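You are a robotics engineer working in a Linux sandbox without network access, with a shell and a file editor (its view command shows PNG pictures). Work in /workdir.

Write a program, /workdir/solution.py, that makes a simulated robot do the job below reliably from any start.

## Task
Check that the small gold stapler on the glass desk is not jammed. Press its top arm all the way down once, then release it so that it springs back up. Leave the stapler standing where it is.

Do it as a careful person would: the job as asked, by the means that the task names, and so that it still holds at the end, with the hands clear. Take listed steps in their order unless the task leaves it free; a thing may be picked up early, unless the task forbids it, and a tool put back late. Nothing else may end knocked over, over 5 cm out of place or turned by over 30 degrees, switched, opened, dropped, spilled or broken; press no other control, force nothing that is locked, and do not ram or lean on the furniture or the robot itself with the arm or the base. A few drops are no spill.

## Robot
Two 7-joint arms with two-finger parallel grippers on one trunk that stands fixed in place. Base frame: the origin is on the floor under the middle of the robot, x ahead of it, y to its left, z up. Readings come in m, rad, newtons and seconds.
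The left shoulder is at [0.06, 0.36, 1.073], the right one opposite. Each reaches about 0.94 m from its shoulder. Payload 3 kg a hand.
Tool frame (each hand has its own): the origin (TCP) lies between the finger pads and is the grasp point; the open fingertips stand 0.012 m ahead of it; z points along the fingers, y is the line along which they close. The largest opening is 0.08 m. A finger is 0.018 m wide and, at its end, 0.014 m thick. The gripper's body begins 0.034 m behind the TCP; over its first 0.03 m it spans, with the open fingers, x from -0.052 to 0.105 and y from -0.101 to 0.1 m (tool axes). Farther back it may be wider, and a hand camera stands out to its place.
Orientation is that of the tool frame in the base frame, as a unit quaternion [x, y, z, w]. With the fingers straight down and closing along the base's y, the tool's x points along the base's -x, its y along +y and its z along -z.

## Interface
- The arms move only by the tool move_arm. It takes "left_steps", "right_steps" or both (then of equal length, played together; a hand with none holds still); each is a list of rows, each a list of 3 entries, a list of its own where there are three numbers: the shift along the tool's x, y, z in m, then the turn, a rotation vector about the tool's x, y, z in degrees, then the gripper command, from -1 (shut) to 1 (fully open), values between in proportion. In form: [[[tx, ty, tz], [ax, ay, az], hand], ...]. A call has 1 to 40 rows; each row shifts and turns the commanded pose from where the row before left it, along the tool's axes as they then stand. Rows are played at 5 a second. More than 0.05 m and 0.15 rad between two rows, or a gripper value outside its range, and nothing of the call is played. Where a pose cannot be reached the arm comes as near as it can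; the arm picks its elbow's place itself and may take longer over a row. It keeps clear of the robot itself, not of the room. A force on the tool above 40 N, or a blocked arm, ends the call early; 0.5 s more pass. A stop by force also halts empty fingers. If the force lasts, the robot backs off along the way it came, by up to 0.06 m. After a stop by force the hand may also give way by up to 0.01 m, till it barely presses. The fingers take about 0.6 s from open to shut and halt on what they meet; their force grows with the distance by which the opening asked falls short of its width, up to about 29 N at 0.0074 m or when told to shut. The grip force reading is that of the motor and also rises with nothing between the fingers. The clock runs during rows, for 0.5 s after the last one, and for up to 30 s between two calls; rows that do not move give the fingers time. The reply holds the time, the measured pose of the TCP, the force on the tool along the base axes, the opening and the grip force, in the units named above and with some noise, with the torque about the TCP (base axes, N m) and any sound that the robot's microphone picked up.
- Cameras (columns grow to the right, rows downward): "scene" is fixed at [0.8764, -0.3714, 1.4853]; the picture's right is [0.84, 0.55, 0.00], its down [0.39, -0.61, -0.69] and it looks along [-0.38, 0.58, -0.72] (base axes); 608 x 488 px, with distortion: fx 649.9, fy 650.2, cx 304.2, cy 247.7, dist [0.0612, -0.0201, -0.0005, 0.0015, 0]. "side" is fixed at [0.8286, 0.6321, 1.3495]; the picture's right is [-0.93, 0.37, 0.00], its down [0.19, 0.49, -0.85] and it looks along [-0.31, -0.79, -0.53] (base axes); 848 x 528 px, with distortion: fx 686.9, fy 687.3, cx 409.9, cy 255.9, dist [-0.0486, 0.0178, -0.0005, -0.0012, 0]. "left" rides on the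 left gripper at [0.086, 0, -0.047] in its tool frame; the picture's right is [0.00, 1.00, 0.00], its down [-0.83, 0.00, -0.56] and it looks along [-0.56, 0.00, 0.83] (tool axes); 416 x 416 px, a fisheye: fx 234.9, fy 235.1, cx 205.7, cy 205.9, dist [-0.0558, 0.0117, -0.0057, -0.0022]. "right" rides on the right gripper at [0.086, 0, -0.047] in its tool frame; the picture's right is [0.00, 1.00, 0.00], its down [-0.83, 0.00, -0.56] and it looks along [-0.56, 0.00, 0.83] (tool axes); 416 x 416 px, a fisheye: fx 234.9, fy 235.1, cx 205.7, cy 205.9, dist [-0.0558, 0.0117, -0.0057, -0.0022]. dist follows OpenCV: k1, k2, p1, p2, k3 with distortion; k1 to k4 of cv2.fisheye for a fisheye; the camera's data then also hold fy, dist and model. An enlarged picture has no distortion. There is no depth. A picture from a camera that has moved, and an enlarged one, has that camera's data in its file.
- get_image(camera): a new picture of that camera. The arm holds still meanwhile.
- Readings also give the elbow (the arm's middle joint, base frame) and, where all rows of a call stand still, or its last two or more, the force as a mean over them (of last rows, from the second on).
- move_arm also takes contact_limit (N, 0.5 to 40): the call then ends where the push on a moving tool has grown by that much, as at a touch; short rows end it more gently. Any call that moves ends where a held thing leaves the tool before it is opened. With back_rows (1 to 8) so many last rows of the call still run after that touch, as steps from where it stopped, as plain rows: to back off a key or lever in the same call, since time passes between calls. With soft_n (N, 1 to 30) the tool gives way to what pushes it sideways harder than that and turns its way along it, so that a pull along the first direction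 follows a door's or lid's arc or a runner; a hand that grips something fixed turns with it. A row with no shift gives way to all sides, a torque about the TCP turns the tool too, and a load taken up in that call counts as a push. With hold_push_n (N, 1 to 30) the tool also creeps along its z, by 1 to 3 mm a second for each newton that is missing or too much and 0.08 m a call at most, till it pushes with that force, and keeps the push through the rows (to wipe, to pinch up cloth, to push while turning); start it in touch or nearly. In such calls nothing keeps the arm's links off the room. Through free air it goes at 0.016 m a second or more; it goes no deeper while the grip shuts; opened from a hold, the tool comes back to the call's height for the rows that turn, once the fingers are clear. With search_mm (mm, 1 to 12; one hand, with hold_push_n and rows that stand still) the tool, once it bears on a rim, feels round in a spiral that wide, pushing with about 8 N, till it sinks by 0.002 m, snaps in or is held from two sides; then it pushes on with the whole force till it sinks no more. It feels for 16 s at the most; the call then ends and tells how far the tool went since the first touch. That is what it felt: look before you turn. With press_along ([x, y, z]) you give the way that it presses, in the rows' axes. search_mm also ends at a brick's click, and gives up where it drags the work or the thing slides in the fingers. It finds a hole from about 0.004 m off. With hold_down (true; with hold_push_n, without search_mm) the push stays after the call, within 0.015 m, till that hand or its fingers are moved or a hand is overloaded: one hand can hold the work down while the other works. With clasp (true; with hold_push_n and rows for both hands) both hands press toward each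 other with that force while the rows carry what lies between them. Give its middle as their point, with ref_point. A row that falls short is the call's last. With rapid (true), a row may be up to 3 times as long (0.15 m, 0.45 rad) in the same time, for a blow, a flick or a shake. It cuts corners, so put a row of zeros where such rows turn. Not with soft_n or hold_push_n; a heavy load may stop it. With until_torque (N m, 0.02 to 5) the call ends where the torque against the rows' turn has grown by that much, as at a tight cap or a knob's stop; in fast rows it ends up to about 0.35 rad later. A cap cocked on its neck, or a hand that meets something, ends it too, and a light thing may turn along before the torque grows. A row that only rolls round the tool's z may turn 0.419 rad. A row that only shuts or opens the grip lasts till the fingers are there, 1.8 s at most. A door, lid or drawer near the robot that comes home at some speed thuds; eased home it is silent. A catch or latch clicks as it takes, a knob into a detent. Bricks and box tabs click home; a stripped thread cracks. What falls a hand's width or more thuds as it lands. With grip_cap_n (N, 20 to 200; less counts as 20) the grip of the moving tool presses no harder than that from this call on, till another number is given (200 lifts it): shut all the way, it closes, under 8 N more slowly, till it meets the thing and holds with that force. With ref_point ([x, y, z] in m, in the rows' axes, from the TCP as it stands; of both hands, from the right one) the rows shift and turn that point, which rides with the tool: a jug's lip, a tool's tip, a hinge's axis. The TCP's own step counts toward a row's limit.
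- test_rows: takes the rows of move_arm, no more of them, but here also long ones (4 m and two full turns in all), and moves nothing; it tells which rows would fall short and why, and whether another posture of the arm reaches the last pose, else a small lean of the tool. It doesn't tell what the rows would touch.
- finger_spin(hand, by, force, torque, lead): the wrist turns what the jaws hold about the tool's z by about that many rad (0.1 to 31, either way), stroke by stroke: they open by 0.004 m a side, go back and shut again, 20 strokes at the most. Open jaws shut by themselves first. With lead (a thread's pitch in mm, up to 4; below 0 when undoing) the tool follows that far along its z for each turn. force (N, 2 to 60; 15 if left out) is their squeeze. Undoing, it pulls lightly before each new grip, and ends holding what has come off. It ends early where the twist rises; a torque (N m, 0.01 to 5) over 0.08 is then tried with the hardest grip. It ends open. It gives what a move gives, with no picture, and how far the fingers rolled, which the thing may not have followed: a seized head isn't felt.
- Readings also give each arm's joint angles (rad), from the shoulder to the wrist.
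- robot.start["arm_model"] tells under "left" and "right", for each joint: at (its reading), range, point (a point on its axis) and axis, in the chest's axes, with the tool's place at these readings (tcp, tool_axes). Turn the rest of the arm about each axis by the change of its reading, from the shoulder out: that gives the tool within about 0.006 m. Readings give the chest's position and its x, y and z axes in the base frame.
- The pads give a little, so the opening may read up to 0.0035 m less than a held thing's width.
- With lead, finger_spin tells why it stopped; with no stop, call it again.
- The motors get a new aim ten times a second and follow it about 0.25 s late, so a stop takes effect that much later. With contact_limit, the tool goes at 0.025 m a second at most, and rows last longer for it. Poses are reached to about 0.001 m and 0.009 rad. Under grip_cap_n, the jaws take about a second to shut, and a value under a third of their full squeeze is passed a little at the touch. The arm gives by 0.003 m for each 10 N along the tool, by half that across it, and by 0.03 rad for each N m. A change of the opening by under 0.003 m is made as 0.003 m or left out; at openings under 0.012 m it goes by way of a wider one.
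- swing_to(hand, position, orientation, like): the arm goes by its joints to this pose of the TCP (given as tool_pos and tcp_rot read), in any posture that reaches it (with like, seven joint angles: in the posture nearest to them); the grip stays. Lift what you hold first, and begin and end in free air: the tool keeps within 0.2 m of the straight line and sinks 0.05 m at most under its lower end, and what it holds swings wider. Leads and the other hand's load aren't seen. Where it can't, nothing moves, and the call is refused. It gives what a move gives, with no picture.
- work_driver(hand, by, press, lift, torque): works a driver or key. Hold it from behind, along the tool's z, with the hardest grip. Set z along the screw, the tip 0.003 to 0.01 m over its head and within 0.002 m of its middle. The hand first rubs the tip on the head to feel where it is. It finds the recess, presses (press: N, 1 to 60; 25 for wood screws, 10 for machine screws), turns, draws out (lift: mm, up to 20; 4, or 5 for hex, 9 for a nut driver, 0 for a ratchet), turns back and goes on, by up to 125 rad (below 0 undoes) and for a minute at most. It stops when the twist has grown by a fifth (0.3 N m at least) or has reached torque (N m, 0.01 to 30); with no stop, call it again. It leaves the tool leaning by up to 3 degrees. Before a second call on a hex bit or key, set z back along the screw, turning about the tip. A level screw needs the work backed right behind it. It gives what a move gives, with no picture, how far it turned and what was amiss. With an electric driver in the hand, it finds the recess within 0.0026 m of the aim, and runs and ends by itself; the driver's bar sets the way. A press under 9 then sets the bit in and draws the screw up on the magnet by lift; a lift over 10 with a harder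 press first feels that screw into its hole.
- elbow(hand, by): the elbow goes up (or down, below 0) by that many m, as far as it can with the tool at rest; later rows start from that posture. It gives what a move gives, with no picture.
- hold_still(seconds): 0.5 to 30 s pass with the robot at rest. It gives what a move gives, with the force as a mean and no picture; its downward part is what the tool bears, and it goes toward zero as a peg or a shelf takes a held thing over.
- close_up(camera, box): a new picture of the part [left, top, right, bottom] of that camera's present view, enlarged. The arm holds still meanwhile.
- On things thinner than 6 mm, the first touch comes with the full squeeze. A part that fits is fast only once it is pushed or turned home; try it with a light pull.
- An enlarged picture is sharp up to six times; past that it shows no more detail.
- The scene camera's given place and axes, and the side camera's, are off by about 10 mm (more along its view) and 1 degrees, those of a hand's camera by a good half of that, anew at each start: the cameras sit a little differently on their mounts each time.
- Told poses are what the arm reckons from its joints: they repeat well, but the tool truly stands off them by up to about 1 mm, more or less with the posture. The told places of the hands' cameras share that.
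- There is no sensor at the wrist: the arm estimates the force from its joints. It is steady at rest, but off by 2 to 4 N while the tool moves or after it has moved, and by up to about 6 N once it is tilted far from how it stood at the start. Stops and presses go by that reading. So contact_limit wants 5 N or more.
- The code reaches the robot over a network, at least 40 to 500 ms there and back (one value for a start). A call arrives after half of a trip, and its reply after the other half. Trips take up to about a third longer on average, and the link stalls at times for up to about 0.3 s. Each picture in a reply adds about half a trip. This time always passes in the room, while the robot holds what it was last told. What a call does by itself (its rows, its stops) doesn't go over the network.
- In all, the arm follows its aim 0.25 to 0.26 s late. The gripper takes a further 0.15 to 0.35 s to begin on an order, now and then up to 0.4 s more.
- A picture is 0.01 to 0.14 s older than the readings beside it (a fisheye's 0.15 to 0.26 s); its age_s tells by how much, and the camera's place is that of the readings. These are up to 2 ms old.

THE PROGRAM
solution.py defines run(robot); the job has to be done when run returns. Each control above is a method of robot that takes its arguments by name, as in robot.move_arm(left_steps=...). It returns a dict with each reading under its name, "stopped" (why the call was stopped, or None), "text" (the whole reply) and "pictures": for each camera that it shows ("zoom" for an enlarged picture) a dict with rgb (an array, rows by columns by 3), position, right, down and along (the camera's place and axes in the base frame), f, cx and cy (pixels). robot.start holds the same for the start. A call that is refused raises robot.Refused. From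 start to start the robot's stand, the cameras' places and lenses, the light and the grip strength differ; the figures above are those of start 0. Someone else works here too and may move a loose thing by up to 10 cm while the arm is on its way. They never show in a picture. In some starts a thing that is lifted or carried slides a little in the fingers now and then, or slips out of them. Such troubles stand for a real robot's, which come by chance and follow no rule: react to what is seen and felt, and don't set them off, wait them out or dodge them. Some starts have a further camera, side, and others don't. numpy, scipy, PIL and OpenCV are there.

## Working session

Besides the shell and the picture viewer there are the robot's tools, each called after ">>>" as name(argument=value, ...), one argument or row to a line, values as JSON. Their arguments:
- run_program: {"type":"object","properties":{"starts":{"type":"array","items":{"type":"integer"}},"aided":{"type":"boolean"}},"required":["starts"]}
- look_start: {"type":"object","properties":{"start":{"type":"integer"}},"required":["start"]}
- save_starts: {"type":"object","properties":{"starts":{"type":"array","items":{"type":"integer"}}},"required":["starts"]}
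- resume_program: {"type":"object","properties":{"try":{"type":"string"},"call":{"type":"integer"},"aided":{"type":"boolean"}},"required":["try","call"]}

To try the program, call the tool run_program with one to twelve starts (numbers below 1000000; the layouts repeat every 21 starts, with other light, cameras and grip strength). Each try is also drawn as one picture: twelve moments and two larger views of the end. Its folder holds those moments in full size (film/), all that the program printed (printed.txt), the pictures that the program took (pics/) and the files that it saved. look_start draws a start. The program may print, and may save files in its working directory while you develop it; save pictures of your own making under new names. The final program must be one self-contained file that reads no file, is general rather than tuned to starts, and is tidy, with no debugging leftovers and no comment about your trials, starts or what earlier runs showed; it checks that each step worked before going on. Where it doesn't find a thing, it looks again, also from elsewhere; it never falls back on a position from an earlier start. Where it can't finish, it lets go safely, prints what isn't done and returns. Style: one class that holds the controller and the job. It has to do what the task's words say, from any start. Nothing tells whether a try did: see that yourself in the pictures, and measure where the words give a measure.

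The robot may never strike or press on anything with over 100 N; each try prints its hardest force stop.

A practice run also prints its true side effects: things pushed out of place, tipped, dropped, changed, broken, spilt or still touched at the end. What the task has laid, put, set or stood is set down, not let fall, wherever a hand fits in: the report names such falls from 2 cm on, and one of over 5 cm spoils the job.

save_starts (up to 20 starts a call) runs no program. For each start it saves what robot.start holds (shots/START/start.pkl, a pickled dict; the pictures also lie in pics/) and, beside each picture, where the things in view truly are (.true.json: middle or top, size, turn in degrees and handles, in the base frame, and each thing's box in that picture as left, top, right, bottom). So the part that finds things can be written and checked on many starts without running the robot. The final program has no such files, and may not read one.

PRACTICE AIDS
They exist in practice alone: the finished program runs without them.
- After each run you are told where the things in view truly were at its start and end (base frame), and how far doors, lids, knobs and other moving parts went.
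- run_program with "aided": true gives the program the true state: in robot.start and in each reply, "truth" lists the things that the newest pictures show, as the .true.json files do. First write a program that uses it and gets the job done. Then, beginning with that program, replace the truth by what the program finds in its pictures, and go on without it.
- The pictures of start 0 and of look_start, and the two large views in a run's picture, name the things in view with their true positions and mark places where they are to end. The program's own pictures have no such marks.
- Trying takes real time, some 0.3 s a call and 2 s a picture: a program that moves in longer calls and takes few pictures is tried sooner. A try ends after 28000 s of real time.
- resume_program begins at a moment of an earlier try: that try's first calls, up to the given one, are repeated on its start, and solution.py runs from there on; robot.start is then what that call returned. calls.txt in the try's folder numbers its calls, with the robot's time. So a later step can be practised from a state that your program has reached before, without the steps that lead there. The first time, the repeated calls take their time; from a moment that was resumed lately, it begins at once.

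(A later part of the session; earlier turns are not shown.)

```bash
cd /workdir; ls shots/0 shots/0/pics; cat shots/0/pics/*.true.json; echo; python3 -c "
import pickle, json
d=pickle.load(open('shots/0/start.pkl','rb'))
for k,v in d.items():
    if k=='pictures':
        for c,p in v.items():
            print(c,{a:(b.shape if a=='rgb' else b) for a,b in p.items()})
    else: print(k,repr(v))
for i in range(20):
    d=pickle.load(open(f'shots/{i}/start.pkl','rb'))
    print(i,list(d['pictures']), d['left_tool_pos'], d['right_tool_pos'])
    for c in d['pictures']:
        print('   ',c, open(f'shots/{i}/pics/000_{c}.true.json').read().replace('\n','').replace(' ',''))
"
```

```text
shots/0:
pics
start.pkl

shots/0/pics:
000_left.json
000_left.png
000_left.true.json
000_right.json
000_right.png
000_right.true.json
000_scene.json
000_scene.png
000_scene.true.json
000_side.json
000_side.png
000_side.true.json
{"time_s": 0.0, "things": [{"name": "stapler arm", "centre": [0.839, 0.049, 0.786], "handles": [[0.824, 0.021, 0.793]], "moves": "turns", "axis": [0.87, -0.5, 0.0], "pivot": [0.86, 0.084, 0.778], "now": -0.0, "shut_open": [0.0, 5.0], "box": [128, 295, 138, 306]}]}{"time_s": 0.0, "things": [{"name": "stapler arm", "centre": [0.839, 0.049, 0.786], "handles": [[0.824, 0.021, 0.793]], "moves": "turns", "axis": [0.87, -0.5, 0.0], "pivot": [0.86, 0.084, 0.778], "now": -0.0, "shut_open": [0.0, 5.0], "box": [270, 255, 303, 279]}]}{"time_s": 0.0, "things": [{"name": "stapler arm", "centre": [0.839, 0.049, 0.786], "handles": [[0.824, 0.021, 0.793]], "moves": "turns", "axis": [0.87, -0.5, 0.0], "pivot": [0.86, 0.084, 0.778], "now": -0.0, "shut_open": [0.0, 5.0], "box": [412, 414, 485, 465]}]}{"time_s": 0.0, "things": [{"name": "stapler arm", "centre": [0.839, 0.049, 0.786], "handles":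 [[0.824, 0.021, 0.793]], "moves": "turns", "axis": [0.87, -0.5, 0.0], "pivot": [0.86, 0.084, 0.778], "now": -0.0, "shut_open": [0.0, 5.0], "box": [187, 397, 238, 465]}]}
stopped None
text 'time_s: 0.0\nleft_tool_pos: [0.4641, 0.2614, 1.0344]\nleft_tcp_rot: [0.0, 1.0, 0.0, -0.001]\nleft_wrist_force: [0.0, 0.0, 0.0]\nleft_moment: [0.0, 0.0, 0.0]\nleft_opening: 0.0802\nleft_grip_force: 0.0\nleft_joint angles: [0.103, -0.358, 0.133, 2.546, 0.058, 0.951, 0.195]\nleft_elbow: [0.0251, 0.3531, 1.3982]\nright_tool_pos: [0.5209, -0.1485, 1.0839]\nright_tcp_rot: [0.0, 1.0, 0.001, 0.0]\nright_wrist_force: [0.0, 0.0, 0.0]\nright_moment: [0.0, 0.0, 0.0]\nright_opening: 0.0802\nright_grip_force: 0.2\nright_joint angles: [0.342, -0.131, 0.086, 2.187, 0.014, 1.084, 0.421]\nright_elbow: [0.0948, -0.3399, 1.397]\nchest position: [0.0, -0.0001, 1.0729]\nchest axes: [[1.0, -0.0002, 0.0], [0.0002, 1.0, 0.0], [0.0, 0.0, 1.0]]'
time_s 0.0
left_tool_pos [0.4641, 0.2614, 1.0344]
left_tcp_rot [0.0, 1.0, 0.0, -0.001]
left_wrist_force [0.0, 0.0, 0.0]
left_moment [0.0, 0.0, 0.0]
left_opening 0.0802
left_grip_force 0.0
left_joint angles [0.103, -0.358, 0.133, 2.546, 0.058, 0.951, 0.195]
left_elbow [0.0251, 0.3531, 1.3982]
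right_tool_pos [0.5209, -0.1485, 1.0839]
right_tcp_rot [0.0, 1.0, 0.001, 0.0]
right_wrist_force [0.0, 0.0, 0.0]
right_moment [0.0, 0.0, 0.0]
right_opening 0.0802
right_grip_force 0.2
right_joint angles [0.342, -0.131, 0.086, 2.187, 0.014, 1.084, 0.421]
right_elbow [0.0948, -0.3399, 1.397]
chest position [0.0, -0.0001, 1.0729]
chest axes [[1.0, -0.0002, 0.0], [0.0002, 1.0, 0.0], [0.0, 0.0, 1.0]]
scene {'position': array([ 0.8764, -0.3714,  1.4853]), 'right': array([0.8383, 0.5453, 0.    ]), 'down': array([ 0.3947, -0.6068, -0.69  ]), 'along': array([-0.3762,  0.5784, -0.7238]), 'f': 649.9, 'cx': 304.2, 'cy': 247.7, 'fy': 650.2, 'dist': array([ 0.0612, -0.0201, -0.0005,  0.0015,  0.    ]), 'model': 'radial', 'age_s': 0.055, 'rgb': (488, 608, 3)}
right {'position': array([ 0.4349, -0.1473,  1.1313]), 'right': array([7.0e-04, 1.0e+00, 2.5e-03]), 'down': array([ 0.8267, -0.002 ,  0.5626]), 'along': array([ 0.5626,  0.0017, -0.8267]), 'f': 234.9, 'cx': 205.7, 'cy': 205.9, 'fy': 235.1, 'dist': array([-0.0558,  0.0117, -0.0057, -0.0022]), 'model': 'fisheye', 'age_s': 0.177, 'rgb': (416, 416, 3)}
left {'position': array([0.3778, 0.2605, 1.082 ]), 'right': array([-0.   ,  1.   ,  0.001]), 'down': array([ 8.276e-01, -5.000e-04,  5.612e-01]), 'along': array([ 5.612e-01,  8.000e-04, -8.277e-01]), 'f': 234.9, 'cx': 205.7, 'cy': 205.9, 'fy': 235.1, 'dist': array([-0.0558,  0.0117, -0.0057, -0.0022]), 'model': 'fisheye', 'age_s': 0.198, 'rgb': (416, 416, 3)}
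side {'position': array([0.8286, 0.6321, 1.3495]), 'right': array([-0.9304,  0.3666,  0.    ]), 'down': array([ 0.1937,  0.4915, -0.8491]), 'along': array([-0.3113, -0.7899, -0.5283]), 'f': 686.9, 'cx': 409.9, 'cy': 255.9, 'fy': 687.3, 'dist': array([-0.0486,  0.0178, -0.0005, -0.0012,  0.    ]), 'model': 'radial', 'age_s': 0.026, 'rgb': (528, 848, 3)}
arm_model {'left': {'at': [0.10297, -0.35744, 0.13265, 2.54626, 0.0569, 0.9519, 0.19495], 'range': [[-2.86234, 2.86234], [-1.72788, 1.72788], [-2.86234, 2.86234], [0.10472, 3.03687], [-2.86234, 2.86234], [-0.57596, 3.12414], [-3.64774, 2.07694]], 'point': [[0.06, 0.36, 0.0], [0.06, 0.36, 0.0], [-0.05, 0.3714, 0.296], [0.0251, 0.3526, 0.3246], [0.3778, 0.2784, 0.1685], [0.3778, 0.2784, 0.1685], [0.464, 0.2615, 0.0614]], 'axis': [[0.0, 0.0, -1.0], [0.1029, 0.9947, 0.0], [0.348, -0.036, -0.9368], [0.2253, 0.9732, 0.0463], [-0.7985, 0.1572, 0.5811], [0.1932, 0.9812, 0.0], [0.0011, -0.0003, 1.0]], 'slides': [False, False, False, False, False, False, False], 'tcp': [0.4639, 0.2615, -0.0386], 'tool_axes': [[-1.0, -0.0005, 0.0011], [-0.0005, 1.0, 0.0003], [-0.0011, 0.0003, -1.0]]}, 'right': {'at': [0.34156, -0.13142, 0.0857, 2.18725, 0.01396, 1.08385, 0.42045], 'range': [[-2.86234, 2.86234], [-1.72788, 1.72788], [-2.86234, 2.86234], [0.10472, 3.03687], [-2.86234, 2.86234], [-0.57596, 3.12414], [-3.64774, 2.07694]], 'point': [[0.06, -0.36, 0.0], [0.06, -0.36, 0.0], [0.021, -0.3739, 0.3133], [0.0954, -0.3399, 0.324], [0.4402, -0.1846, 0.2178], [0.4402, -0.1846, 0.2178], [0.5206, -0.1486, 0.1109]], 'axis': [[0.0, 0.0, 1.0], [-0.3349, 0.9423, 0.0], [-0.1234, -0.0439, 0.9914], [-0.4136, 0.9104, -0.0112], [0.8074, 0.361, -0.4667], [-0.4076, 0.9131, 0.0012], [0.0008, 0.0016, -1.0]], 'slides': [False, False, False, False, False, False, False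], 'tcp': [0.5207, -0.1484, 0.0109], 'tool_axes': [[-1.0, 0.0006, -0.0008], [0.0006, 1.0, 0.0016], [0.0008, 0.0016, -1.0]]}}
0 ['scene', 'right', 'left', 'side'] [0.4641, 0.2614, 1.0344] [0.5209, -0.1485, 1.0839]
    scene {"time_s":0.0,"things":[{"name":"staplerarm","centre":[0.839,0.049,0.786],"handles":[[0.824,0.021,0.793]],"moves":"turns","axis":[0.87,-0.5,0.0],"pivot":[0.86,0.084,0.778],"now":-0.0,"shut_open":[0.0,5.0],"box":[412,414,485,465]}]}
    right {"time_s":0.0,"things":[{"name":"staplerarm","centre":[0.839,0.049,0.786],"handles":[[0.824,0.021,0.793]],"moves":"turns","axis":[0.87,-0.5,0.0],"pivot":[0.86,0.084,0.778],"now":-0.0,"shut_open":[0.0,5.0],"box":[270,255,303,279]}]}
    left {"time_s":0.0,"things":[{"name":"staplerarm","centre":[0.839,0.049,0.786],"handles":[[0.824,0.021,0.793]],"moves":"turns","axis":[0.87,-0.5,0.0],"pivot":[0.86,0.084,0.778],"now":-0.0,"shut_open":[0.0,5.0],"box":[128,295,138,306]}]}
    side {"time_s":0.0,"things":[{"name":"staplerarm","centre":[0.839,0.049,0.786],"handles":[[0.824,0.021,0.793]],"moves":"turns","axis":[0.87,-0.5,0.0],"pivot":[0.86,0.084,0.778],"now":-0.0,"shut_open":[0.0,5.0],"box":[187,397,238,465]}]}
1 ['scene', 'right', 'left', 'side'] [0.553, 0.3148, 1.0085] [0.5934, -0.1432, 0.9778]
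    scene {"time_s":0.0,"things":[{"name":"staplerarm","centre":[0.889,0.099,0.786],"handles":[[0.874,0.071,0.793]],"moves":"turns","axis":[0.87,-0.5,0.0],"pivot":[0.91,0.134,0.778],"now":-0.0,"shut_open":[0.0,5.0],"box":[182,339,198,388]},{"name":"smallstapler","centre":[0.89,0.1,0.771],"size":[0.027,0.098,0.022],"yaw":-30.0,"tilt":0,"foot_top_z":[0.76,0.782],"box":[182,346,200,396]}]}
    right {"time_s":0.0,"things":[{"name":"staplerarm","centre":[0.889,0.099,0.786],"handles":[[0.874,0.071,0.793]],"moves":"turns","axis":[0.87,-0.5,0.0],"pivot":[0.91,0.134,0.778],"now":-0.0,"shut_open":[0.0,5.0],"box":[315,285,336,304]},{"name":"smallstapler","centre":[0.89,0.1,0.771],"size":[0.027,0.098,0.022],"yaw":-30.0,"tilt":0,"foot_top_z":[0.76,0.782],"box":[313,278,335,296]}]}
    left {"time_s":0.0,"things":[{"name":"staplerarm","centre":[0.889,0.099,0.786],"handles":[[0.874,0.071,0.793]],"moves":"turns","axis":[0.87,-0.5,0.0],"pivot":[0.91,0.134,0.778],"now":-0.0,"shut_open":[0.0,5.0]},{"name":"smallstapler","centre":[0.89,0.1,0.771],"size":[0.027,0.098,0.022],"yaw":-30.0,"tilt":0,"foot_top_z":[0.76,0.782],"box":[97,277,136,301]}]}
    side {"time_s":0.0,"things":[{"name":"staplerarm","centre":[0.889,0.099,0.786],"handles":[[0.874,0.071,0.793]],"moves":"turns","axis":[0.87,-0.5,0.0],"pivot":[0.91,0.134,0.778],"now":-0.0,"shut_open":[0.0,5.0],"box":[545,372,608,429]},{"name":"smallstapler","centre":[0.89,0.1,0.771],"size":[0.027,0.098,0.022],"yaw":-30.0,"tilt":0,"foot_top_z":[0.76,0.782],"box":[542,387,608,440]}]}
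2 ['scene', 'right', 'left', 'side'] [0.5545, 0.203, 1.0521] [0.6122, -0.2403, 1.0469]
    scene {"time_s":0.0,"things":[{"name":"staplerarm","centre":[0.889,0.049,0.786],"handles":[[0.874,0.021,0.793]],"moves":"turns","axis":[0.87,-0.5,0.0],"pivot":[0.91,0.084,0.778],"now":-0.0,"shut_open":[0.0,5.0],"box":[448,390,517,438]}]}
    right {"time_s":0.0,"things":[{"name":"staplerarm","centre":[0.889,0.049,0.786],"handles":[[0.874,0.021,0.793]],"moves":"turns","axis":[0.87,-0.5,0.0],"pivot":[0.91,0.084,0.778],"now":-0.0,"shut_open":[0.0,5.0],"box":[316,249,348,275]}]}
    left {"time_s":0.0,"things":[{"name":"staplerarm","centre":[0.889,0.049,0.786],"handles":[[0.874,0.021,0.793]],"moves":"turns","axis":[0.87,-0.5,0.0],"pivot":[0.91,0.084,0.778],"now":-0.0,"shut_open":[0.0,5.0],"box":[116,268,158,292]}]}
    side {"time_s":0.0,"things":[{"name":"staplerarm","centre":[0.889,0.049,0.786],"handles":[[0.874,0.021,0.793]],"moves":"turns","axis":[0.87,-0.5,0.0],"pivot":[0.91,0.084,0.778],"now":-0.0,"shut_open":[0.0,5.0],"box":[423,418,508,482]}]}
3 ['scene', 'right', 'left', 'side'] [0.4895, 0.1692, 1.0326] [0.5949, -0.1811, 1.0341]
    scene {"time_s":0.0,"things":[{"name":"staplerarm","centre":[0.839,0.049,0.786],"handles":[[0.824,0.021,0.793]],"moves":"turns","axis":[0.87,-0.5,0.0],"pivot":[0.86,0.084,0.778],"now":-0.0,"shut_open":[0.0,5.0],"box":[369,428,457,481]},{"name":"smallstapler","centre":[0.84,0.05,0.771],"size":[0.027,0.098,0.022],"yaw":-30.0,"tilt":0,"foot_top_z":[0.76,0.782],"box":[366,442,457,487]}]}
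    right {"time_s":0.0,"things":[{"name":"staplerarm","centre":[0.839,0.049,0.786],"handles":[[0.824,0.021,0.793]],"moves":"turns","axis":[0.87,-0.5,0.0],"pivot":[0.86,0.084,0.778],"now":-0.0,"shut_open":[0.0,5.0],"box":[298,241,334,270]},{"name":"smallstapler","centre":[0.84,0.05,0.771],"size":[0.027,0.098,0.022],"yaw":-30.0,"tilt":0,"foot_top_z":[0.76,0.782],"box":[295,237,333,261]}]}
    left {"time_s":0.0,"things":[{"name":"staplerarm","centre":[0.839,0.049,0.786],"handles":[[0.824,0.021,0.793]],"moves":"turns","axis":[0.87,-0.5,0.0],"pivot":[0.86,0.084,0.778],"now":-0.0,"shut_open":[0.0,5.0],"box":[129,275,170,299]},{"name":"smallstapler","centre":[0.84,0.05,0.771],"size":[0.027,0.098,0.022],"yaw":-30.0,"tilt":0,"foot_top_z":[0.76,0.782],"box":[131,269,173,292]}]}
    side {"time_s":0.0,"things":[{"name":"staplerarm","centre":[0.839,0.049,0.786],"handles":[[0.824,0.021,0.793]],"moves":"turns","axis":[0.87,-0.5,0.0],"pivot":[0.86,0.084,0.778],"now":-0.0,"shut_open":[0.0,5.0],"box":[297,362,319,418]},{"name":"smallstapler","centre":[0.84,0.05,0.771],"size":[0.027,0.098,0.022],"yaw":-30.0,"tilt":0,"foot_top_z":[0.76,0.782],"box":[302,371,320,426]}]}
4 ['scene', 'right', 'left', 'side'] [0.5096, 0.3144, 0.9851] [0.5102, -0.1366, 1.0663]
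    scene {"time_s":0.0,"things":[{"name":"staplerarm","centre":[0.889,0.099,0.786],"handles":[[0.874,0.071,0.793]],"moves":"turns","axis":[0.87,-0.5,0.0],"pivot":[0.91,0.134,0.778],"now":-0.0,"shut_open":[0.0,5.0],"box":[329,421,410,472]}]}
    right {"time_s":0.0,"things":[{"name":"staplerarm","centre":[0.889,0.099,0.786],"handles":[[0.874,0.071,0.793]],"moves":"turns","axis":[0.87,-0.5,0.0],"pivot":[0.91,0.134,0.778],"now":-0.0,"shut_open":[0.0,5.0],"box":[282,274,291,285]}]}
    left {"time_s":0.0,"things":[{"name":"staplerarm","centre":[0.889,0.099,0.786],"handles":[[0.874,0.071,0.793]],"moves":"turns","axis":[0.87,-0.5,0.0],"pivot":[0.91,0.134,0.778],"now":-0.0,"shut_open":[0.0,5.0],"box":[115,309,133,324]}]}
    side {"time_s":0.0,"things":[{"name":"staplerarm","centre":[0.889,0.099,0.786],"handles":[[0.874,0.071,0.793]],"moves":"turns","axis":[0.87,-0.5,0.0],"pivot":[0.91,0.134,0.778],"now":-0.0,"shut_open":[0.0,5.0],"box":[200,405,251,479]}]}
5 ['scene', 'right', 'left', 'side'] [0.6195, 0.2956, 0.9863] [0.6422, -0.2465, 1.0098]
    scene {"time_s":0.0,"things":[{"name":"staplerarm","centre":[0.889,0.049,0.786],"handles":[[0.874,0.021,0.793]],"moves":"turns","axis":[0.87,-0.5,0.0],"pivot":[0.91,0.084,0.778],"now":-0.0,"shut_open":[0.0,5.0],"box":[318,377,402,425]},{"name":"mousemat","centre":[0.908,0.423,0.761],"size":[0.318,0.266,0.003],"yaw":-90.0,"tilt":0,"foot_top_z":[0.76,0.763],"box":[511,332,618,499]},{"name":"computermouse","centre":[0.913,0.491,0.783],"size":[0.067,0.125,0.04],"yaw":-93.0,"tilt":0,"foot_top_z":[0.763,0.802]},{"name":"mousemenubutton","centre":[0.945,0.472,0.787],"handles":[[0.952,0.471,0.791]],"moves":"slides","axis":[0.0,0.0,-1.0],"now":-0.0,"shut_open":[0.0,0.001]},{"name":"smallstapler","centre":[0.89,0.05,0.771],"size":[0.027,0.098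,0.022],"yaw":-30.0,"tilt":0,"foot_top_z":[0.76,0.782],"box":[317,399,403,435]},{"name":"microphonegrille","centre":[1.033,0.186,0.881],"size":[0.052,0.052,0.048],"yaw":-176.0,"tilt":72,"foot_top_z":[0.849,0.914],"box":[514,398,583,464]}]}
    right {"time_s":0.0,"things":[{"name":"staplerarm","centre":[0.889,0.049,0.786],"handles":[[0.874,0.021,0.793]],"moves":"turns","axis":[0.87,-0.5,0.0],"pivot":[0.91,0.084,0.778],"now":-0.0,"shut_open":[0.0,5.0],"box":[330,251,361,278]},{"name":"mousemat","centre":[0.908,0.423,0.761],"size":[0.318,0.266,0.003],"yaw":-90.0,"tilt":0,"foot_top_z":[0.76,0.763],"box":[377,213,453,286]},{"name":"computermouse","centre":[0.913,0.491,0.783],"size":[0.067,0.125,0.04],"yaw":-93.0,"tilt":0,"foot_top_z":[0.763,0.802],"box":[419,232,444,266]},{"name":"mousemenubutton","centre":[0.945,0.472,0.787],"handles":[[0.952,0.471,0.791]],"moves":"slides","axis":[0.0,0.0,-1.0],"now":-0.0,"shut_open":[0.0,0.001],"box":[421,254,435,266]},{"name":"smallstapler","centre":[0.89,0.05,0.771],"size":[0.027,0.098,0.022],"yaw":-30.0,"tilt":0,"foot_top_z":[0.76,0.782],"box":[326,246,360,270]},{"name":"microphonegrille","centre":[1.033,0.186,0.881],"size":[0.052,0.052,0.048],"yaw":-176.0,"tilt":72,"foot_top_z":[0.849,0.914],"box":[362,308,385,334]}]}
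    left {"time_s":0.0,"things":[{"name":"staplerarm","centre":[0.889,0.049,0.786],"handles":[[0.874,0.021,0.793]],"moves":"turns","axis":[0.87,-0.5,0.0],"pivot":[0.91,0.084,0.778],"now":-0.0,"shut_open":[0.0,5.0],"box":[62,267,105,288]},{"name":"mousemat","centre":[0.908,0.423,0.761],"size":[0.318,0.266,0.003],"yaw":-90.0,"tilt":0,"foot_top_z":[0.76,0.763],"box":[186,230,363,320]},{"name":"computermouse","centre":[0.913,0.491,0.783],"size":[0.067,0.125,0.04],"yaw":-93.0,"tilt":0,"foot_top_z":[0.763,0.802],"box":[282,264,327,307]},{"name":"mousemenubutton","centre":[0.945,0.472,0.787],"handles":[[0.952,0.471,0.791]],"moves":"slides","axis":[0.0,0.0,-1.0],"now":-0.0,"shut_open":[0.0,0.001],"box":[285,299,302,309]},{"name":"smallstapler","centre":[0.89,0.05,0.771],"size":[0.027,0.098,0.022],"yaw":-30.0,"tilt":0,"foot_top_z":[0.76,0.782],"box":[65,261,109,287]},{"name":"microphonegrille","centre":[1.033,0.186,0.881],"size":[0.052,0.052,0.048],"yaw":-176.0,"tilt":72,"foot_top_z":[0.849,0.914],"box":[138,348,168,374]}]}
< truncated lines 74-93 >
...,"handles":[[0.874,0.071,0.793]],"moves":"turns","axis":[0.87,-0.5,0.0],"pivot":[0.91,0.134,0.778],"now":-0.0,"shut_open":[0.0,5.0],"box":[72,260,113,287]},{"name":"mousemat","centre":[0.908,0.473,0.761],"size":[0.318,0.266,0.003],"yaw":-90.0,"tilt":0,"foot_top_z":[0.76,0.763],"box":[188,227,346,308]}]}
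    side {"time_s":0.0,"things":[{"name":"staplerarm","centre":[0.889,0.099,0.786],"handles":[[0.874,0.071,0.793]],"moves":"turns","axis":[0.87,-0.5,0.0],"pivot":[0.91,0.134,0.778],"now":-0.0,"shut_open":[0.0,5.0],"box":[210,400,244,474]},{"name":"mousemat","centre":[0.908,0.473,0.761],"size":[0.318,0.266,0.003],"yaw":-90.0,"tilt":0,"foot_top_z":[0.76,0.763]}]}
10 ['scene', 'right', 'left', 'side'] [0.5191, 0.2228, 0.9809] [0.5158, -0.1852, 1.0587]
    scene {"time_s":0.0,"things":[{"name":"staplerarm","centre":[0.889,0.049,0.786],"handles":[[0.874,0.021,0.793]],"moves":"turns","axis":[0.87,-0.5,0.0],"pivot":[0.91,0.085,0.778],"now":-0.0,"shut_open":[0.0,5.0],"box":[129,402,155,478]}]}
    right {"time_s":0.0,"things":[{"name":"staplerarm","centre":[0.889,0.049,0.786],"handles":[[0.874,0.021,0.793]],"moves":"turns","axis":[0.87,-0.5,0.0],"pivot":[0.91,0.085,0.778],"now":-0.0,"shut_open":[0.0,5.0],"box":[281,280,313,300]}]}
    left {"time_s":0.0,"things":[{"name":"staplerarm","centre":[0.889,0.049,0.786],"handles":[[0.874,0.021,0.793]],"moves":"turns","axis":[0.87,-0.5,0.0],"pivot":[0.91,0.085,0.778],"now":-0.0,"shut_open":[0.0,5.0],"box":[127,308,151,325]}]}
    side {"time_s":0.0,"things":[{"name":"staplerarm","centre":[0.889,0.049,0.786],"handles":[[0.874,0.021,0.793]],"moves":"turns","axis":[0.87,-0.5,0.0],"pivot":[0.91,0.085,0.778],"now":-0.0,"shut_open":[0.0,5.0],"box":[527,431,613,469]}]}
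11 ['scene', 'right', 'left', 'side'] [0.5869, 0.2367, 0.9894] [0.6374, -0.2803, 0.9843]
    scene {"time_s":0.0,"things":[{"name":"staplerarm","centre":[0.889,0.099,0.786],"handles":[[0.874,0.071,0.793]],"moves":"turns","axis":[0.87,-0.5,0.0],"pivot":[0.91,0.134,0.778],"now":-0.0,"shut_open":[0.0,5.0],"box":[432,393,523,440]},{"name":"smallstapler","centre":[0.89,0.1,0.771],"size":[0.027,0.098,0.022],"yaw":-30.0,"tilt":0,"foot_top_z":[0.76,0.782],"box":[428,409,521,449]}]}
    right {"time_s":0.0,"things":[{"name":"staplerarm","centre":[0.889,0.099,0.786],"handles":[[0.874,0.071,0.793]],"moves":"turns","axis":[0.87,-0.5,0.0],"pivot":[0.91,0.134,0.778],"now":-0.0,"shut_open":[0.0,5.0],"box":[363,255,390,282]},{"name":"smallstapler","centre":[0.89,0.1,0.771],"size":[0.027,0.098,0.022],"yaw":-30.0,"tilt":0,"foot_top_z":[0.76,0.782],"box":[360,250,389,274]}]}
    left {"time_s":0.0,"things":[{"name":"staplerarm","centre":[0.889,0.099,0.786],"handles":[[0.874,0.071,0.793]],"moves":"turns","axis":[0.87,-0.5,0.0],"pivot":[0.91,0.134,0.778],"now":-0.0,"shut_open":[0.0,5.0],"box":[114,281,163,308]},{"name":"smallstapler","centre":[0.89,0.1,0.771],"size":[0.027,0.098,0.022],"yaw":-30.0,"tilt":0,"foot_top_z":[0.76,0.782],"box":[117,275,164,301]}]}
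    side {"time_s":0.0,"things":[{"name":"staplerarm","centre":[0.889,0.099,0.786],"handles":[[0.874,0.071,0.793]],"moves":"turns","axis":[0.87,-0.5,0.0],"pivot":[0.91,0.134,0.778],"now":-0.0,"shut_open":[0.0,5.0],"box":[519,316,568,364]},{"name":"smallstapler","centre":[0.89,0.1,0.771],"size":[0.027,0.098,0.022],"yaw":-30.0,"tilt":0,"foot_top_z":[0.76,0.782],"box":[517,327,569,373]}]}
12 ['scene', 'right', 'left', 'side'] [0.4732, 0.2475, 1.0233] [0.5254, -0.2112, 1.0079]
    scene {"time_s":0.0,"things":[{"name":"staplerarm","centre":[0.889,0.049,0.786],"handles":[[0.874,0.021,0.793]],"moves":"turns","axis":[0.87,-0.5,0.0],"pivot":[0.91,0.084,0.778],"now":-0.0,"shut_open":[0.0,5.0],"box":[112,401,143,480]}]}
    right {"time_s":0.0,"things":[{"name":"staplerarm","centre":[0.889,0.049,0.786],"handles":[[0.874,0.021,0.793]],"moves":"turns","axis":[0.87,-0.5,0.0],"pivot":[0.91,0.084,0.778],"now":-0.0,"shut_open":[0.0,5.0]}]}
    left {"time_s":0.0,"things":[{"name":"staplerarm","centre":[0.889,0.049,0.786],"handles":[[0.874,0.021,0.793]],"moves":"turns","axis":[0.87,-0.5,0.0],"pivot":[0.91,0.084,0.778],"now":-0.0,"shut_open":[0.0,5.0],"box":[106,299,144,320]}]}
    side {"time_s":0.0,"things":[{"name":"staplerarm","centre":[0.889,0.049,0.786],"handles":[[0.874,0.021,0.793]],"moves":"turns","axis":[0.87,-0.5,0.0],"pivot":[0.91,0.084,0.778],"now":-0.0,"shut_open":[0.0,5.0],"box":[470,433,562,484]}]}
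13 ['scene', 'right', 'left', 'side'] [0.4536, 0.259, 1.0808] [0.6164, -0.2174, 0.9939]
    scene {"time_s":0.0,"things":[{"name":"staplerarm","centre":[0.889,0.099,0.786],"handles":[[0.874,0.071,0.793]],"moves":"turns","axis":[0.87,-0.5,0.0],"pivot":[0.91,0.134,0.778],"now":-0.0,"shut_open":[0.0,5.0],"box":[124,375,154,448]}]}
    right {"time_s":0.0,"things":[{"name":"staplerarm","centre":[0.889,0.099,0.786],"handles":[[0.874,0.071,0.793]],"moves":"turns","axis":[0.87,-0.5,0.0],"pivot":[0.91,0.134,0.778],"now":-0.0,"shut_open":[0.0,5.0],"box":[333,263,364,290]}]}
    left {"time_s":0.0,"things":[{"name":"staplerarm","centre":[0.889,0.099,0.786],"handles":[[0.874,0.071,0.793]],"moves":"turns","axis":[0.87,-0.5,0.0],"pivot":[0.91,0.134,0.778],"now":-0.0,"shut_open":[0.0,5.0],"box":[128,284,162,304]}]}
    side {"time_s":0.0,"things":[{"name":"staplerarm","centre":[0.889,0.099,0.786],"handles":[[0.874,0.071,0.793]],"moves":"turns","axis":[0.87,-0.5,0.0],"pivot":[0.91,0.134,0.778],"now":-0.0,"shut_open":[0.0,5.0],"box":[558,412,633,454]}]}
14 ['scene', 'right', 'left', 'side'] [0.5689, 0.2413, 1.0458] [0.5461, -0.2107, 1.0216]
    scene {"time_s":0.0,"things":[{"name":"staplerarm","centre":[0.889,0.049,0.786],"handles":[[0.874,0.021,0.793]],"moves":"turns","axis":[0.87,-0.5,0.0],"pivot":[0.91,0.084,0.778],"now":-0.0,"shut_open":[0.0,5.0],"box":[448,350,505,410]}]}
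    right {"time_s":0.0,"things":[{"name":"staplerarm","centre":[0.889,0.049,0.786],"handles":[[0.874,0.021,0.793]],"moves":"turns","axis":[0.87,-0.5,0.0],"pivot":[0.91,0.084,0.778],"now":-0.0,"shut_open":[0.0,5.0]}]}
    left {"time_s":0.0,"things":[{"name":"staplerarm","centre":[0.889,0.049,0.786],"handles":[[0.874,0.021,0.793]],"moves":"turns","axis":[0.87,-0.5,0.0],"pivot":[0.91,0.084,0.778],"now":-0.0,"shut_open":[0.0,5.0],"box":[103,263,144,289]}]}
    side {"time_s":0.0,"things":[{"name":"staplerarm","centre":[0.889,0.049,0.786],"handles":[[0.874,0.021,0.793]],"moves":"turns","axis":[0.87,-0.5,0.0],"pivot":[0.91,0.084,0.778],"now":-0.0,"shut_open":[0.0,5.0],"box":[215,389,266,467]}]}
15 ['scene', 'right', 'left', 'side'] [0.4648, 0.2324, 1.0158] [0.6026, -0.1572, 1.0557]
    scene {"time_s":0.0,"things":[{"name":"staplerarm","centre":[0.889,0.099,0.786],"handles":[[0.874,0.071,0.793]],"moves":"turns","axis":[0.87,-0.5,0.0],"pivot":[0.91,0.135,0.778],"now":-0.0,"shut_open":[0.0,5.0],"box":[398,354,449,384]}]}
    right {"time_s":0.0,"things":[{"name":"staplerarm","centre":[0.889,0.099,0.786],"handles":[[0.874,0.071,0.793]],"moves":"turns","axis":[0.87,-0.5,0.0],"pivot":[0.91,0.135,0.778],"now":-0.0,"shut_open":[0.0,5.0],"box":[299,246,332,271]}]}
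    left {"time_s":0.0,"things":[{"name":"staplerarm","centre":[0.889,0.099,0.786],"handles":[[0.874,0.071,0.793]],"moves":"turns","axis":[0.87,-0.5,0.0],"pivot":[0.91,0.135,0.778],"now":-0.0,"shut_open":[0.0,5.0],"box":[137,299,174,318]}]}
    side {"time_s":0.0,"things":[{"name":"staplerarm","centre":[0.889,0.099,0.786],"handles":[[0.874,0.071,0.793]],"moves":"turns","axis":[0.87,-0.5,0.0],"pivot":[0.91,0.135,0.778],"now":-0.0,"shut_open":[0.0,5.0],"box":[356,419,429,493]}]}
16 ['scene', 'right', 'left', 'side'] [0.6228, 0.2983, 0.9962] [0.4975, -0.2467, 0.9756]
    scene {"time_s":0.0,"things":[{"name":"staplerarm","centre":[0.889,0.049,0.786],"handles":[[0.874,0.021,0.793]],"moves":"turns","axis":[0.87,-0.5,0.0],"pivot":[0.91,0.084,0.778],"now":-0.0,"shut_open":[0.0,5.0],"box":[477,378,559,417]},{"name":"mousemat","centre":[0.908,0.423,0.761],"size":[0.318,0.266,0.003],"yaw":-90.0,"tilt":0,"foot_top_z":[0.76,0.763],"box":[517,215,617,337]},{"name":"computermouse","centre":[0.913,0.491,0.783],"size":[0.067,0.125,0.04],"yaw":-93.0,"tilt":0,"foot_top_z":[0.763,0.802]},{"name":"mousemenubutton","centre":[0.945,0.472,0.787],"handles":[[0.952,0.471,0.791]],"moves":"slides","axis":[0.0,0.0,-1.0],"now":-0.0,"shut_open":[0.0,0.001]},{"name":"smallstapler","centre":[0.89,0.05,0.771],"size":[0.027,0.098,0.022],"yaw":-30.0,"tilt":0,"foot_top_z":[0.76,0.782],"box":[474,395,559,428]},{"name":"microphonegrille","centre":[1.033,0.186,0.881],"size":[0.052,0.052,0.048],"yaw":-176.0,"tilt":72,"foot_top_z":[0.849,0.914]}]}
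    right {"time_s":0.0,"things":[{"name":"staplerarm","centre":[0.889,0.049,0.786],"handles":[[0.874,0.021,0.793]],"moves":"turns","axis":[0.87,-0.5,0.0],"pivot":[0.91,0.084,0.778],"now":-0.0,"shut_open":[0.0,5.0]},{"name":"mousemat","centre":[0.908,0.423,0.761],"size":[0.318,0.266,0.003],"yaw":-90.0,"tilt":0,"foot_top_z":[0.76,0.763],"box":[363,247,444,315]},{"name":"computermouse","centre":[0.913,0.491,0.783],"size":[0.067,0.125,0.04],"yaw":-93.0,"tilt":0,"foot_top_z":[0.763,0.802],"box":[404,266,431,298]},{"name":"mousemenubutton","centre":[0.945,0.472,0.787],"handles":[[0.952,0.471,0.791]],"moves":"slides","axis":[0.0,0.0,-1.0],"now":-0.0,"shut_open":[0.0,0.001],"box":[407,287,420,297]},{"name":"smallstapler","centre":[0.89,0.05,0.771],"size":[0.027,0.098,0.022],"yaw":-30.0,"tilt":0,"foot_top_z":[0.76,0.782]},{"name":"microphonegrille","centre":[1.033,0.186,0.881],"size":[0.052,0.052,0.048],"yaw":-176.0,"tilt":72,"foot_top_z":[0.849,0.914]}]}
    left {"time_s":0.0,"things":[{"name":"staplerarm","centre":[0.889,0.049,0.786],"handles":[[0.874,0.021,0.793]],"moves":"turns","axis":[0.87,-0.5,0.0],"pivot":[0.91,0.084,0.778],"now":-0.0,"shut_open":[0.0,5.0],"box":[65,265,108,292]},{"name":"mousemat","centre":[0.908,0.423,0.761],"size":[0.318,0.266,0.003],"yaw":-90.0,"tilt":0,"foot_top_z":[0.76,0.763],"box":[187,226,359,317]},{"name":"computermouse","centre":[0.913,0.491,0.783],"size":[0.067,0.125,0.04],"yaw":-93.0,"tilt":0,"foot_top_z":[0.763,0.802],"box":[282,258,325,302]},{"name":"mousemenubutton","centre":[0.945,0.472,0.787],"handles":[[0.952,0.471,0.791]],"moves":"slides","axis":[0.0,0.0,-1.0],"now":-0.0,"shut_open":[0.0,0.001],"box":[285,293,305,304]},{"name":"smallstapler","centre":[0.89,0.05,0.771],"size":[0.027,0.098,0.022],"yaw":-30.0,"tilt":0,"foot_top_z":[0.76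,0.782],"box":[68,259,112,289]},{"name":"microphonegrille","centre":[1.033,0.186,0.881],"size":[0.052,0.052,0.048],"yaw":-176.0,"tilt":72,"foot_top_z":[0.849,0.914],"box":[141,345,170,370]}]}
    side {"time_s":0.0,"things":[{"name":"staplerarm","centre":[0.889,0.049,0.786],"handles":[[0.874,0.021,0.793]],"moves":"turns","axis":[0.87,-0.5,0.0],"pivot":[0.91,0.084,0.778],"now":-0.0,"shut_open":[0.0,5.0],"box":[239,393,291,466]},{"name":"mousemat","centre":[0.908,0.423,0.761],"size":[0.318,0.266,0.003],"yaw":-90.0,"tilt":0,"foot_top_z":[0.76,0.763],"box":[445,452,691,534]},{"name":"computermouse","centre":[0.913,0.491,0.783],"size":[0.067,0.125,0.04],"yaw":-93.0,"tilt":0,"foot_top_z":[0.763,0.802]},{"name":"mousemenubutton","centre":[0.945,0.472,0.787],"handles":[[0.952,0.471,0.791]],"moves":"slides","axis":[0.0,0.0,-1.0],"now":-0.0,"shut_open":[0.0,0.001]},{"name":"smallstapler","centre":[0.89,0.05,0.771],"size":[0.027,0.098,0.022],"yaw":-30.0,"tilt":0,"foot_top_z":[0.76,0.782],"box":[242,415,293,479]},{"name":"microphonegrille","centre":[1.033,0.186,0.881],"size":[0.052,0.052,0.048],"yaw":-176.0,"tilt":72,"foot_top_z":[0.849,0.914],"box":[221,498,297,534]}]}
17 ['scene', 'right', 'left', 'side'] [0.539, 0.253, 0.9995] [0.4739, -0.2352, 0.978]
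    scene {"time_s":0.0,"things":[{"name":"staplerarm","centre":[0.889,0.049,0.786],"handles":[[0.874,0.021,0.793]],"moves":"turns","axis":[0.87,-0.5,0.0],"pivot":[0.91,0.084,0.778],"now":-0.0,"shut_open":[0.0,5.0],"box":[183,343,213,391]}]}
    right {"time_s":0.0,"things":[{"name":"staplerarm","centre":[0.889,0.049,0.786],"handles":[[0.874,0.021,0.793]],"moves":"turns","axis":[0.87,-0.5,0.0],"pivot":[0.91,0.084,0.778],"now":-0.0,"shut_open":[0.0,5.0]}]}
    left {"time_s":0.0,"things":[{"name":"staplerarm","centre":[0.889,0.049,0.786],"handles":[[0.874,0.021,0.793]],"moves":"turns","axis":[0.87,-0.5,0.0],"pivot":[0.91,0.084,0.778],"now":-0.0,"shut_open":[0.0,5.0],"box":[97,291,131,314]}]}
    side {"time_s":0.0,"things":[{"name":"staplerarm","centre":[0.889,0.049,0.786],"handles":[[0.874,0.021,0.793]],"moves":"turns","axis":[0.87,-0.5,0.0],"pivot":[0.91,0.084,0.778],"now":-0.0,"shut_open":[0.0,5.0],"box":[420,408,508,467]}]}
18 ['scene', 'right', 'left', 'side'] [0.5473, 0.2908, 1.0423] [0.5149, -0.1855, 1.0418]
    scene {"time_s":0.0,"things":[{"name":"staplerarm","centre":[0.889,0.049,0.786],"handles":[[0.874,0.021,0.793]],"moves":"turns","axis":[0.87,-0.5,0.0],"pivot":[0.91,0.084,0.778],"now":-0.0,"shut_open":[0.0,5.0],"box":[448,390,525,434]}]}
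    right {"time_s":0.0,"things":[{"name":"staplerarm","centre":[0.889,0.049,0.786],"handles":[[0.874,0.021,0.793]],"moves":"turns","axis":[0.87,-0.5,0.0],"pivot":[0.91,0.084,0.778],"now":-0.0,"shut_open":[0.0,5.0],"box":[285,281,307,299]}]}
    left {"time_s":0.0,"things":[{"name":"staplerarm","centre":[0.889,0.049,0.786],"handles":[[0.874,0.021,0.793]],"moves":"turns","axis":[0.87,-0.5,0.0],"pivot":[0.91,0.084,0.778],"now":-0.0,"shut_open":[0.0,5.0],"box":[85,275,123,299]}]}
    side {"time_s":0.0,"things":[{"name":"staplerarm","centre":[0.889,0.049,0.786],"handles":[[0.874,0.021,0.793]],"moves":"turns","axis":[0.87,-0.5,0.0],"pivot":[0.91,0.084,0.778],"now":-0.0,"shut_open":[0.0,5.0],"box":[327,433,403,499]}]}
19 ['scene', 'right', 'left', 'side'] [0.4717, 0.2579, 1.0756] [0.5882, -0.1966, 1.0399]
    scene {"time_s":0.0,"things":[{"name":"staplerarm","centre":[0.889,0.049,0.786],"handles":[[0.874,0.021,0.793]],"moves":"turns","axis":[0.87,-0.5,0.0],"pivot":[0.91,0.084,0.778],"now":-0.0,"shut_open":[0.0,5.0],"box":[405,443,497,484]}]}
    right {"time_s":0.0,"things":[{"name":"staplerarm","centre":[0.889,0.049,0.786],"handles":[[0.874,0.021,0.793]],"moves":"turns","axis":[0.87,-0.5,0.0],"pivot":[0.91,0.084,0.778],"now":-0.0,"shut_open":[0.0,5.0],"box":[299,258,320,268]}]}
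    left {"time_s":0.0,"things":[{"name":"staplerarm","centre":[0.889,0.049,0.786],"handles":[[0.874,0.021,0.793]],"moves":"turns","axis":[0.87,-0.5,0.0],"pivot":[0.91,0.084,0.778],"now":-0.0,"shut_open":[0.0,5.0],"box":[111,282,141,301]}]}
    side {"time_s":0.0,"things":[{"name":"staplerarm","centre":[0.889,0.049,0.786],"handles":[[0.874,0.021,0.793]],"moves":"turns","axis":[0.87,-0.5,0.0],"pivot":[0.91,0.084,0.778],"now":-0.0,"shut_open":[0.0,5.0],"box":[168,398,211,469]}]}
```

```bash
cd /workdir; mkdir -p dev; cat > dev/summ.py <<'E'
import pickle, json, glob, os, numpy as np
for i in sorted(int(x) for x in os.listdir('shots')):
    d=pickle.load(open(f'shots/{i}/start.pkl','rb'))
    t=json.load(open(f'shots/{i}/pics/000_scene.true.json'))['things']
    a=[x for x in t if x['name']=='stapler arm'][0]
    vis={c:('box' in [x for x in json.load(open(f'shots/{i}/pics/000_{c}.true.json'))['things'] if x['name']=='stapler arm'][0]) for c in d['pictures']}
    print(i,a['centre'],a['axis'],''.join(c[:2]+('+' if v else '-') for c,v in vis.items()), d['pictures']['scene']['position'], d['pictures']['scene']['rgb'].shape, round(d['pictures']['scene']['f']),d['pictures']['left']['rgb'].shape, d['pictures']['left']['model'], d['pictures']['left']['f'])
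E
python3 dev/summ.py
cat > dev/mont.py <<'E'
import pickle, sys, cv2, numpy as np
cam=sys.argv[1]; ids=[int(x) for x in sys.argv[3:]]
ims=[]
for i in ids:
    d=pickle.load(open(f'shots/{i}/start.pkl','rb'))
    if cam not in d['pictures']: im=np.zeros((320,400,3),np.uint8)
    else: im=cv2.resize(d['pictures'][cam]['rgb'][:,:,::-1],(400,320),interpolation=cv2.INTER_AREA)
    im=im.copy();cv2.putText(im,str(i),(5,20),0,0.7,(0,255,0),2); ims.append(im)
while len(ims)%4: ims.append(np.zeros_like(ims[0]))
cv2.imwrite(sys.argv[2],np.vstack([np.hstack(ims[k:k+4]) for k in range(0,len(ims),4)]))
E
python3 dev/mont.py scene dev/m1.png $(seq 0 19)
```

```text
0 [0.839, 0.049, 0.786] [0.87, -0.5, 0.0] sc+ri+le+si+ [ 0.8764 -0.3714  1.4853] (488, 608, 3) 650 (416, 416, 3) fisheye 234.9
1 [0.889, 0.099, 0.786] [0.87, -0.5, 0.0] sc+ri+le-si+ [1.0729 0.6799 1.7666] (488, 608, 3) 650 (416, 416, 3) fisheye 234.9
2 [0.889, 0.049, 0.786] [0.87, -0.5, 0.0] sc+ri+le+si+ [ 0.9747 -0.5437  1.3869] (488, 608, 3) 650 (416, 416, 3) fisheye 234.9
3 [0.839, 0.049, 0.786] [0.87, -0.5, 0.0] sc+ri+le+si+ [ 1.1157 -0.1126  1.4635] (488, 608, 3) 644 (416, 416, 3) fisheye 234.9
4 [0.889, 0.099, 0.786] [0.87, -0.5, 0.0] sc+ri+le+si+ [ 1.1746e+00 -4.0000e-04  1.5202e+00] (488, 608, 3) 649 (416, 416, 3) fisheye 234.9
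5 [0.889, 0.049, 0.786] [0.87, -0.5, 0.0] sc+ri+le+si+ [ 1.395  -0.0684  1.3015] (488, 608, 3) 650 (416, 416, 3) fisheye 234.9
6 [0.839, 0.049, 0.786] [0.87, -0.5, 0.0] sc+ri-le+si+ [ 0.7628 -0.4939  1.4081] (488, 608, 3) 650 (416, 416, 3) fisheye 234.9
7 [0.889, 0.099, 0.786] [0.87, -0.5, 0.0] sc+ri-le+si+ [1.1888 0.2501 1.4405] (488, 608, 3) 650 (416, 416, 3) fisheye 234.9
8 [0.889, 0.049, 0.786] [0.87, -0.5, 0.0] sc+ri+le+si+ [ 1.226  -0.3361  1.3853] (488, 608, 3) 650 (416, 416, 3) fisheye 234.9
9 [0.889, 0.099, 0.786] [0.87, -0.5, 0.0] sc+ri+le+si+ [ 1.1771 -0.4377  1.3827] (488, 608, 3) 650 (416, 416, 3) fisheye 234.9
10 [0.889, 0.049, 0.786] [0.87, -0.5, 0.0] sc+ri+le+si+ [0.9419 0.4266 1.5042] (488, 608, 3) 629 (416, 416, 3) fisheye 234.9
11 [0.889, 0.099, 0.786] [0.87, -0.5, 0.0] sc+ri+le+si+ [ 1.3393 -0.1809  1.3386] (488, 608, 3) 650 (416, 416, 3) fisheye 234.9
12 [0.889, 0.049, 0.786] [0.87, -0.5, 0.0] sc+ri-le+si+ [1.0516 0.4882 1.4016] (488, 608, 3) 650 (416, 416, 3) fisheye 234.9
13 [0.889, 0.099, 0.786] [0.87, -0.5, 0.0] sc+ri+le+si+ [0.9612 0.5597 1.4354] (488, 608, 3) 642 (416, 416, 3) fisheye 234.9
14 [0.889, 0.049, 0.786] [0.87, -0.5, 0.0] sc+ri-le+si+ [ 0.8021 -0.4233  1.5178] (488, 608, 3) 650 (416, 416, 3) fisheye 234.9
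15 [0.889, 0.099, 0.786] [0.87, -0.5, 0.0] sc+ri+le+si+ [ 1.0718 -0.4432  1.8266] (488, 608, 3) 650 (416, 416, 3) fisheye 234.9
16 [0.889, 0.049, 0.786] [0.87, -0.5, 0.0] sc+ri-le+si+ [ 1.0936 -0.5112  1.3244] (488, 608, 3) 650 (416, 416, 3) fisheye 234.9
17 [0.889, 0.049, 0.786] [0.87, -0.5, 0.0] sc+ri-le+si+ [1.3306 0.6344 1.5846] (488, 608, 3) 650 (416, 416, 3) fisheye 234.9
18 [0.889, 0.049, 0.786] [0.87, -0.5, 0.0] sc+ri+le+si+ [ 0.9948 -0.4219  1.4492] (488, 608, 3) 650 (416, 416, 3) fisheye 234.9
19 [0.889, 0.049, 0.786] [0.87, -0.5, 0.0] sc+ri+le+si+ [ 1.2671 -0.2653  1.3455] (488, 608, 3) 628 (416, 416, 3) fisheye 234.9
```

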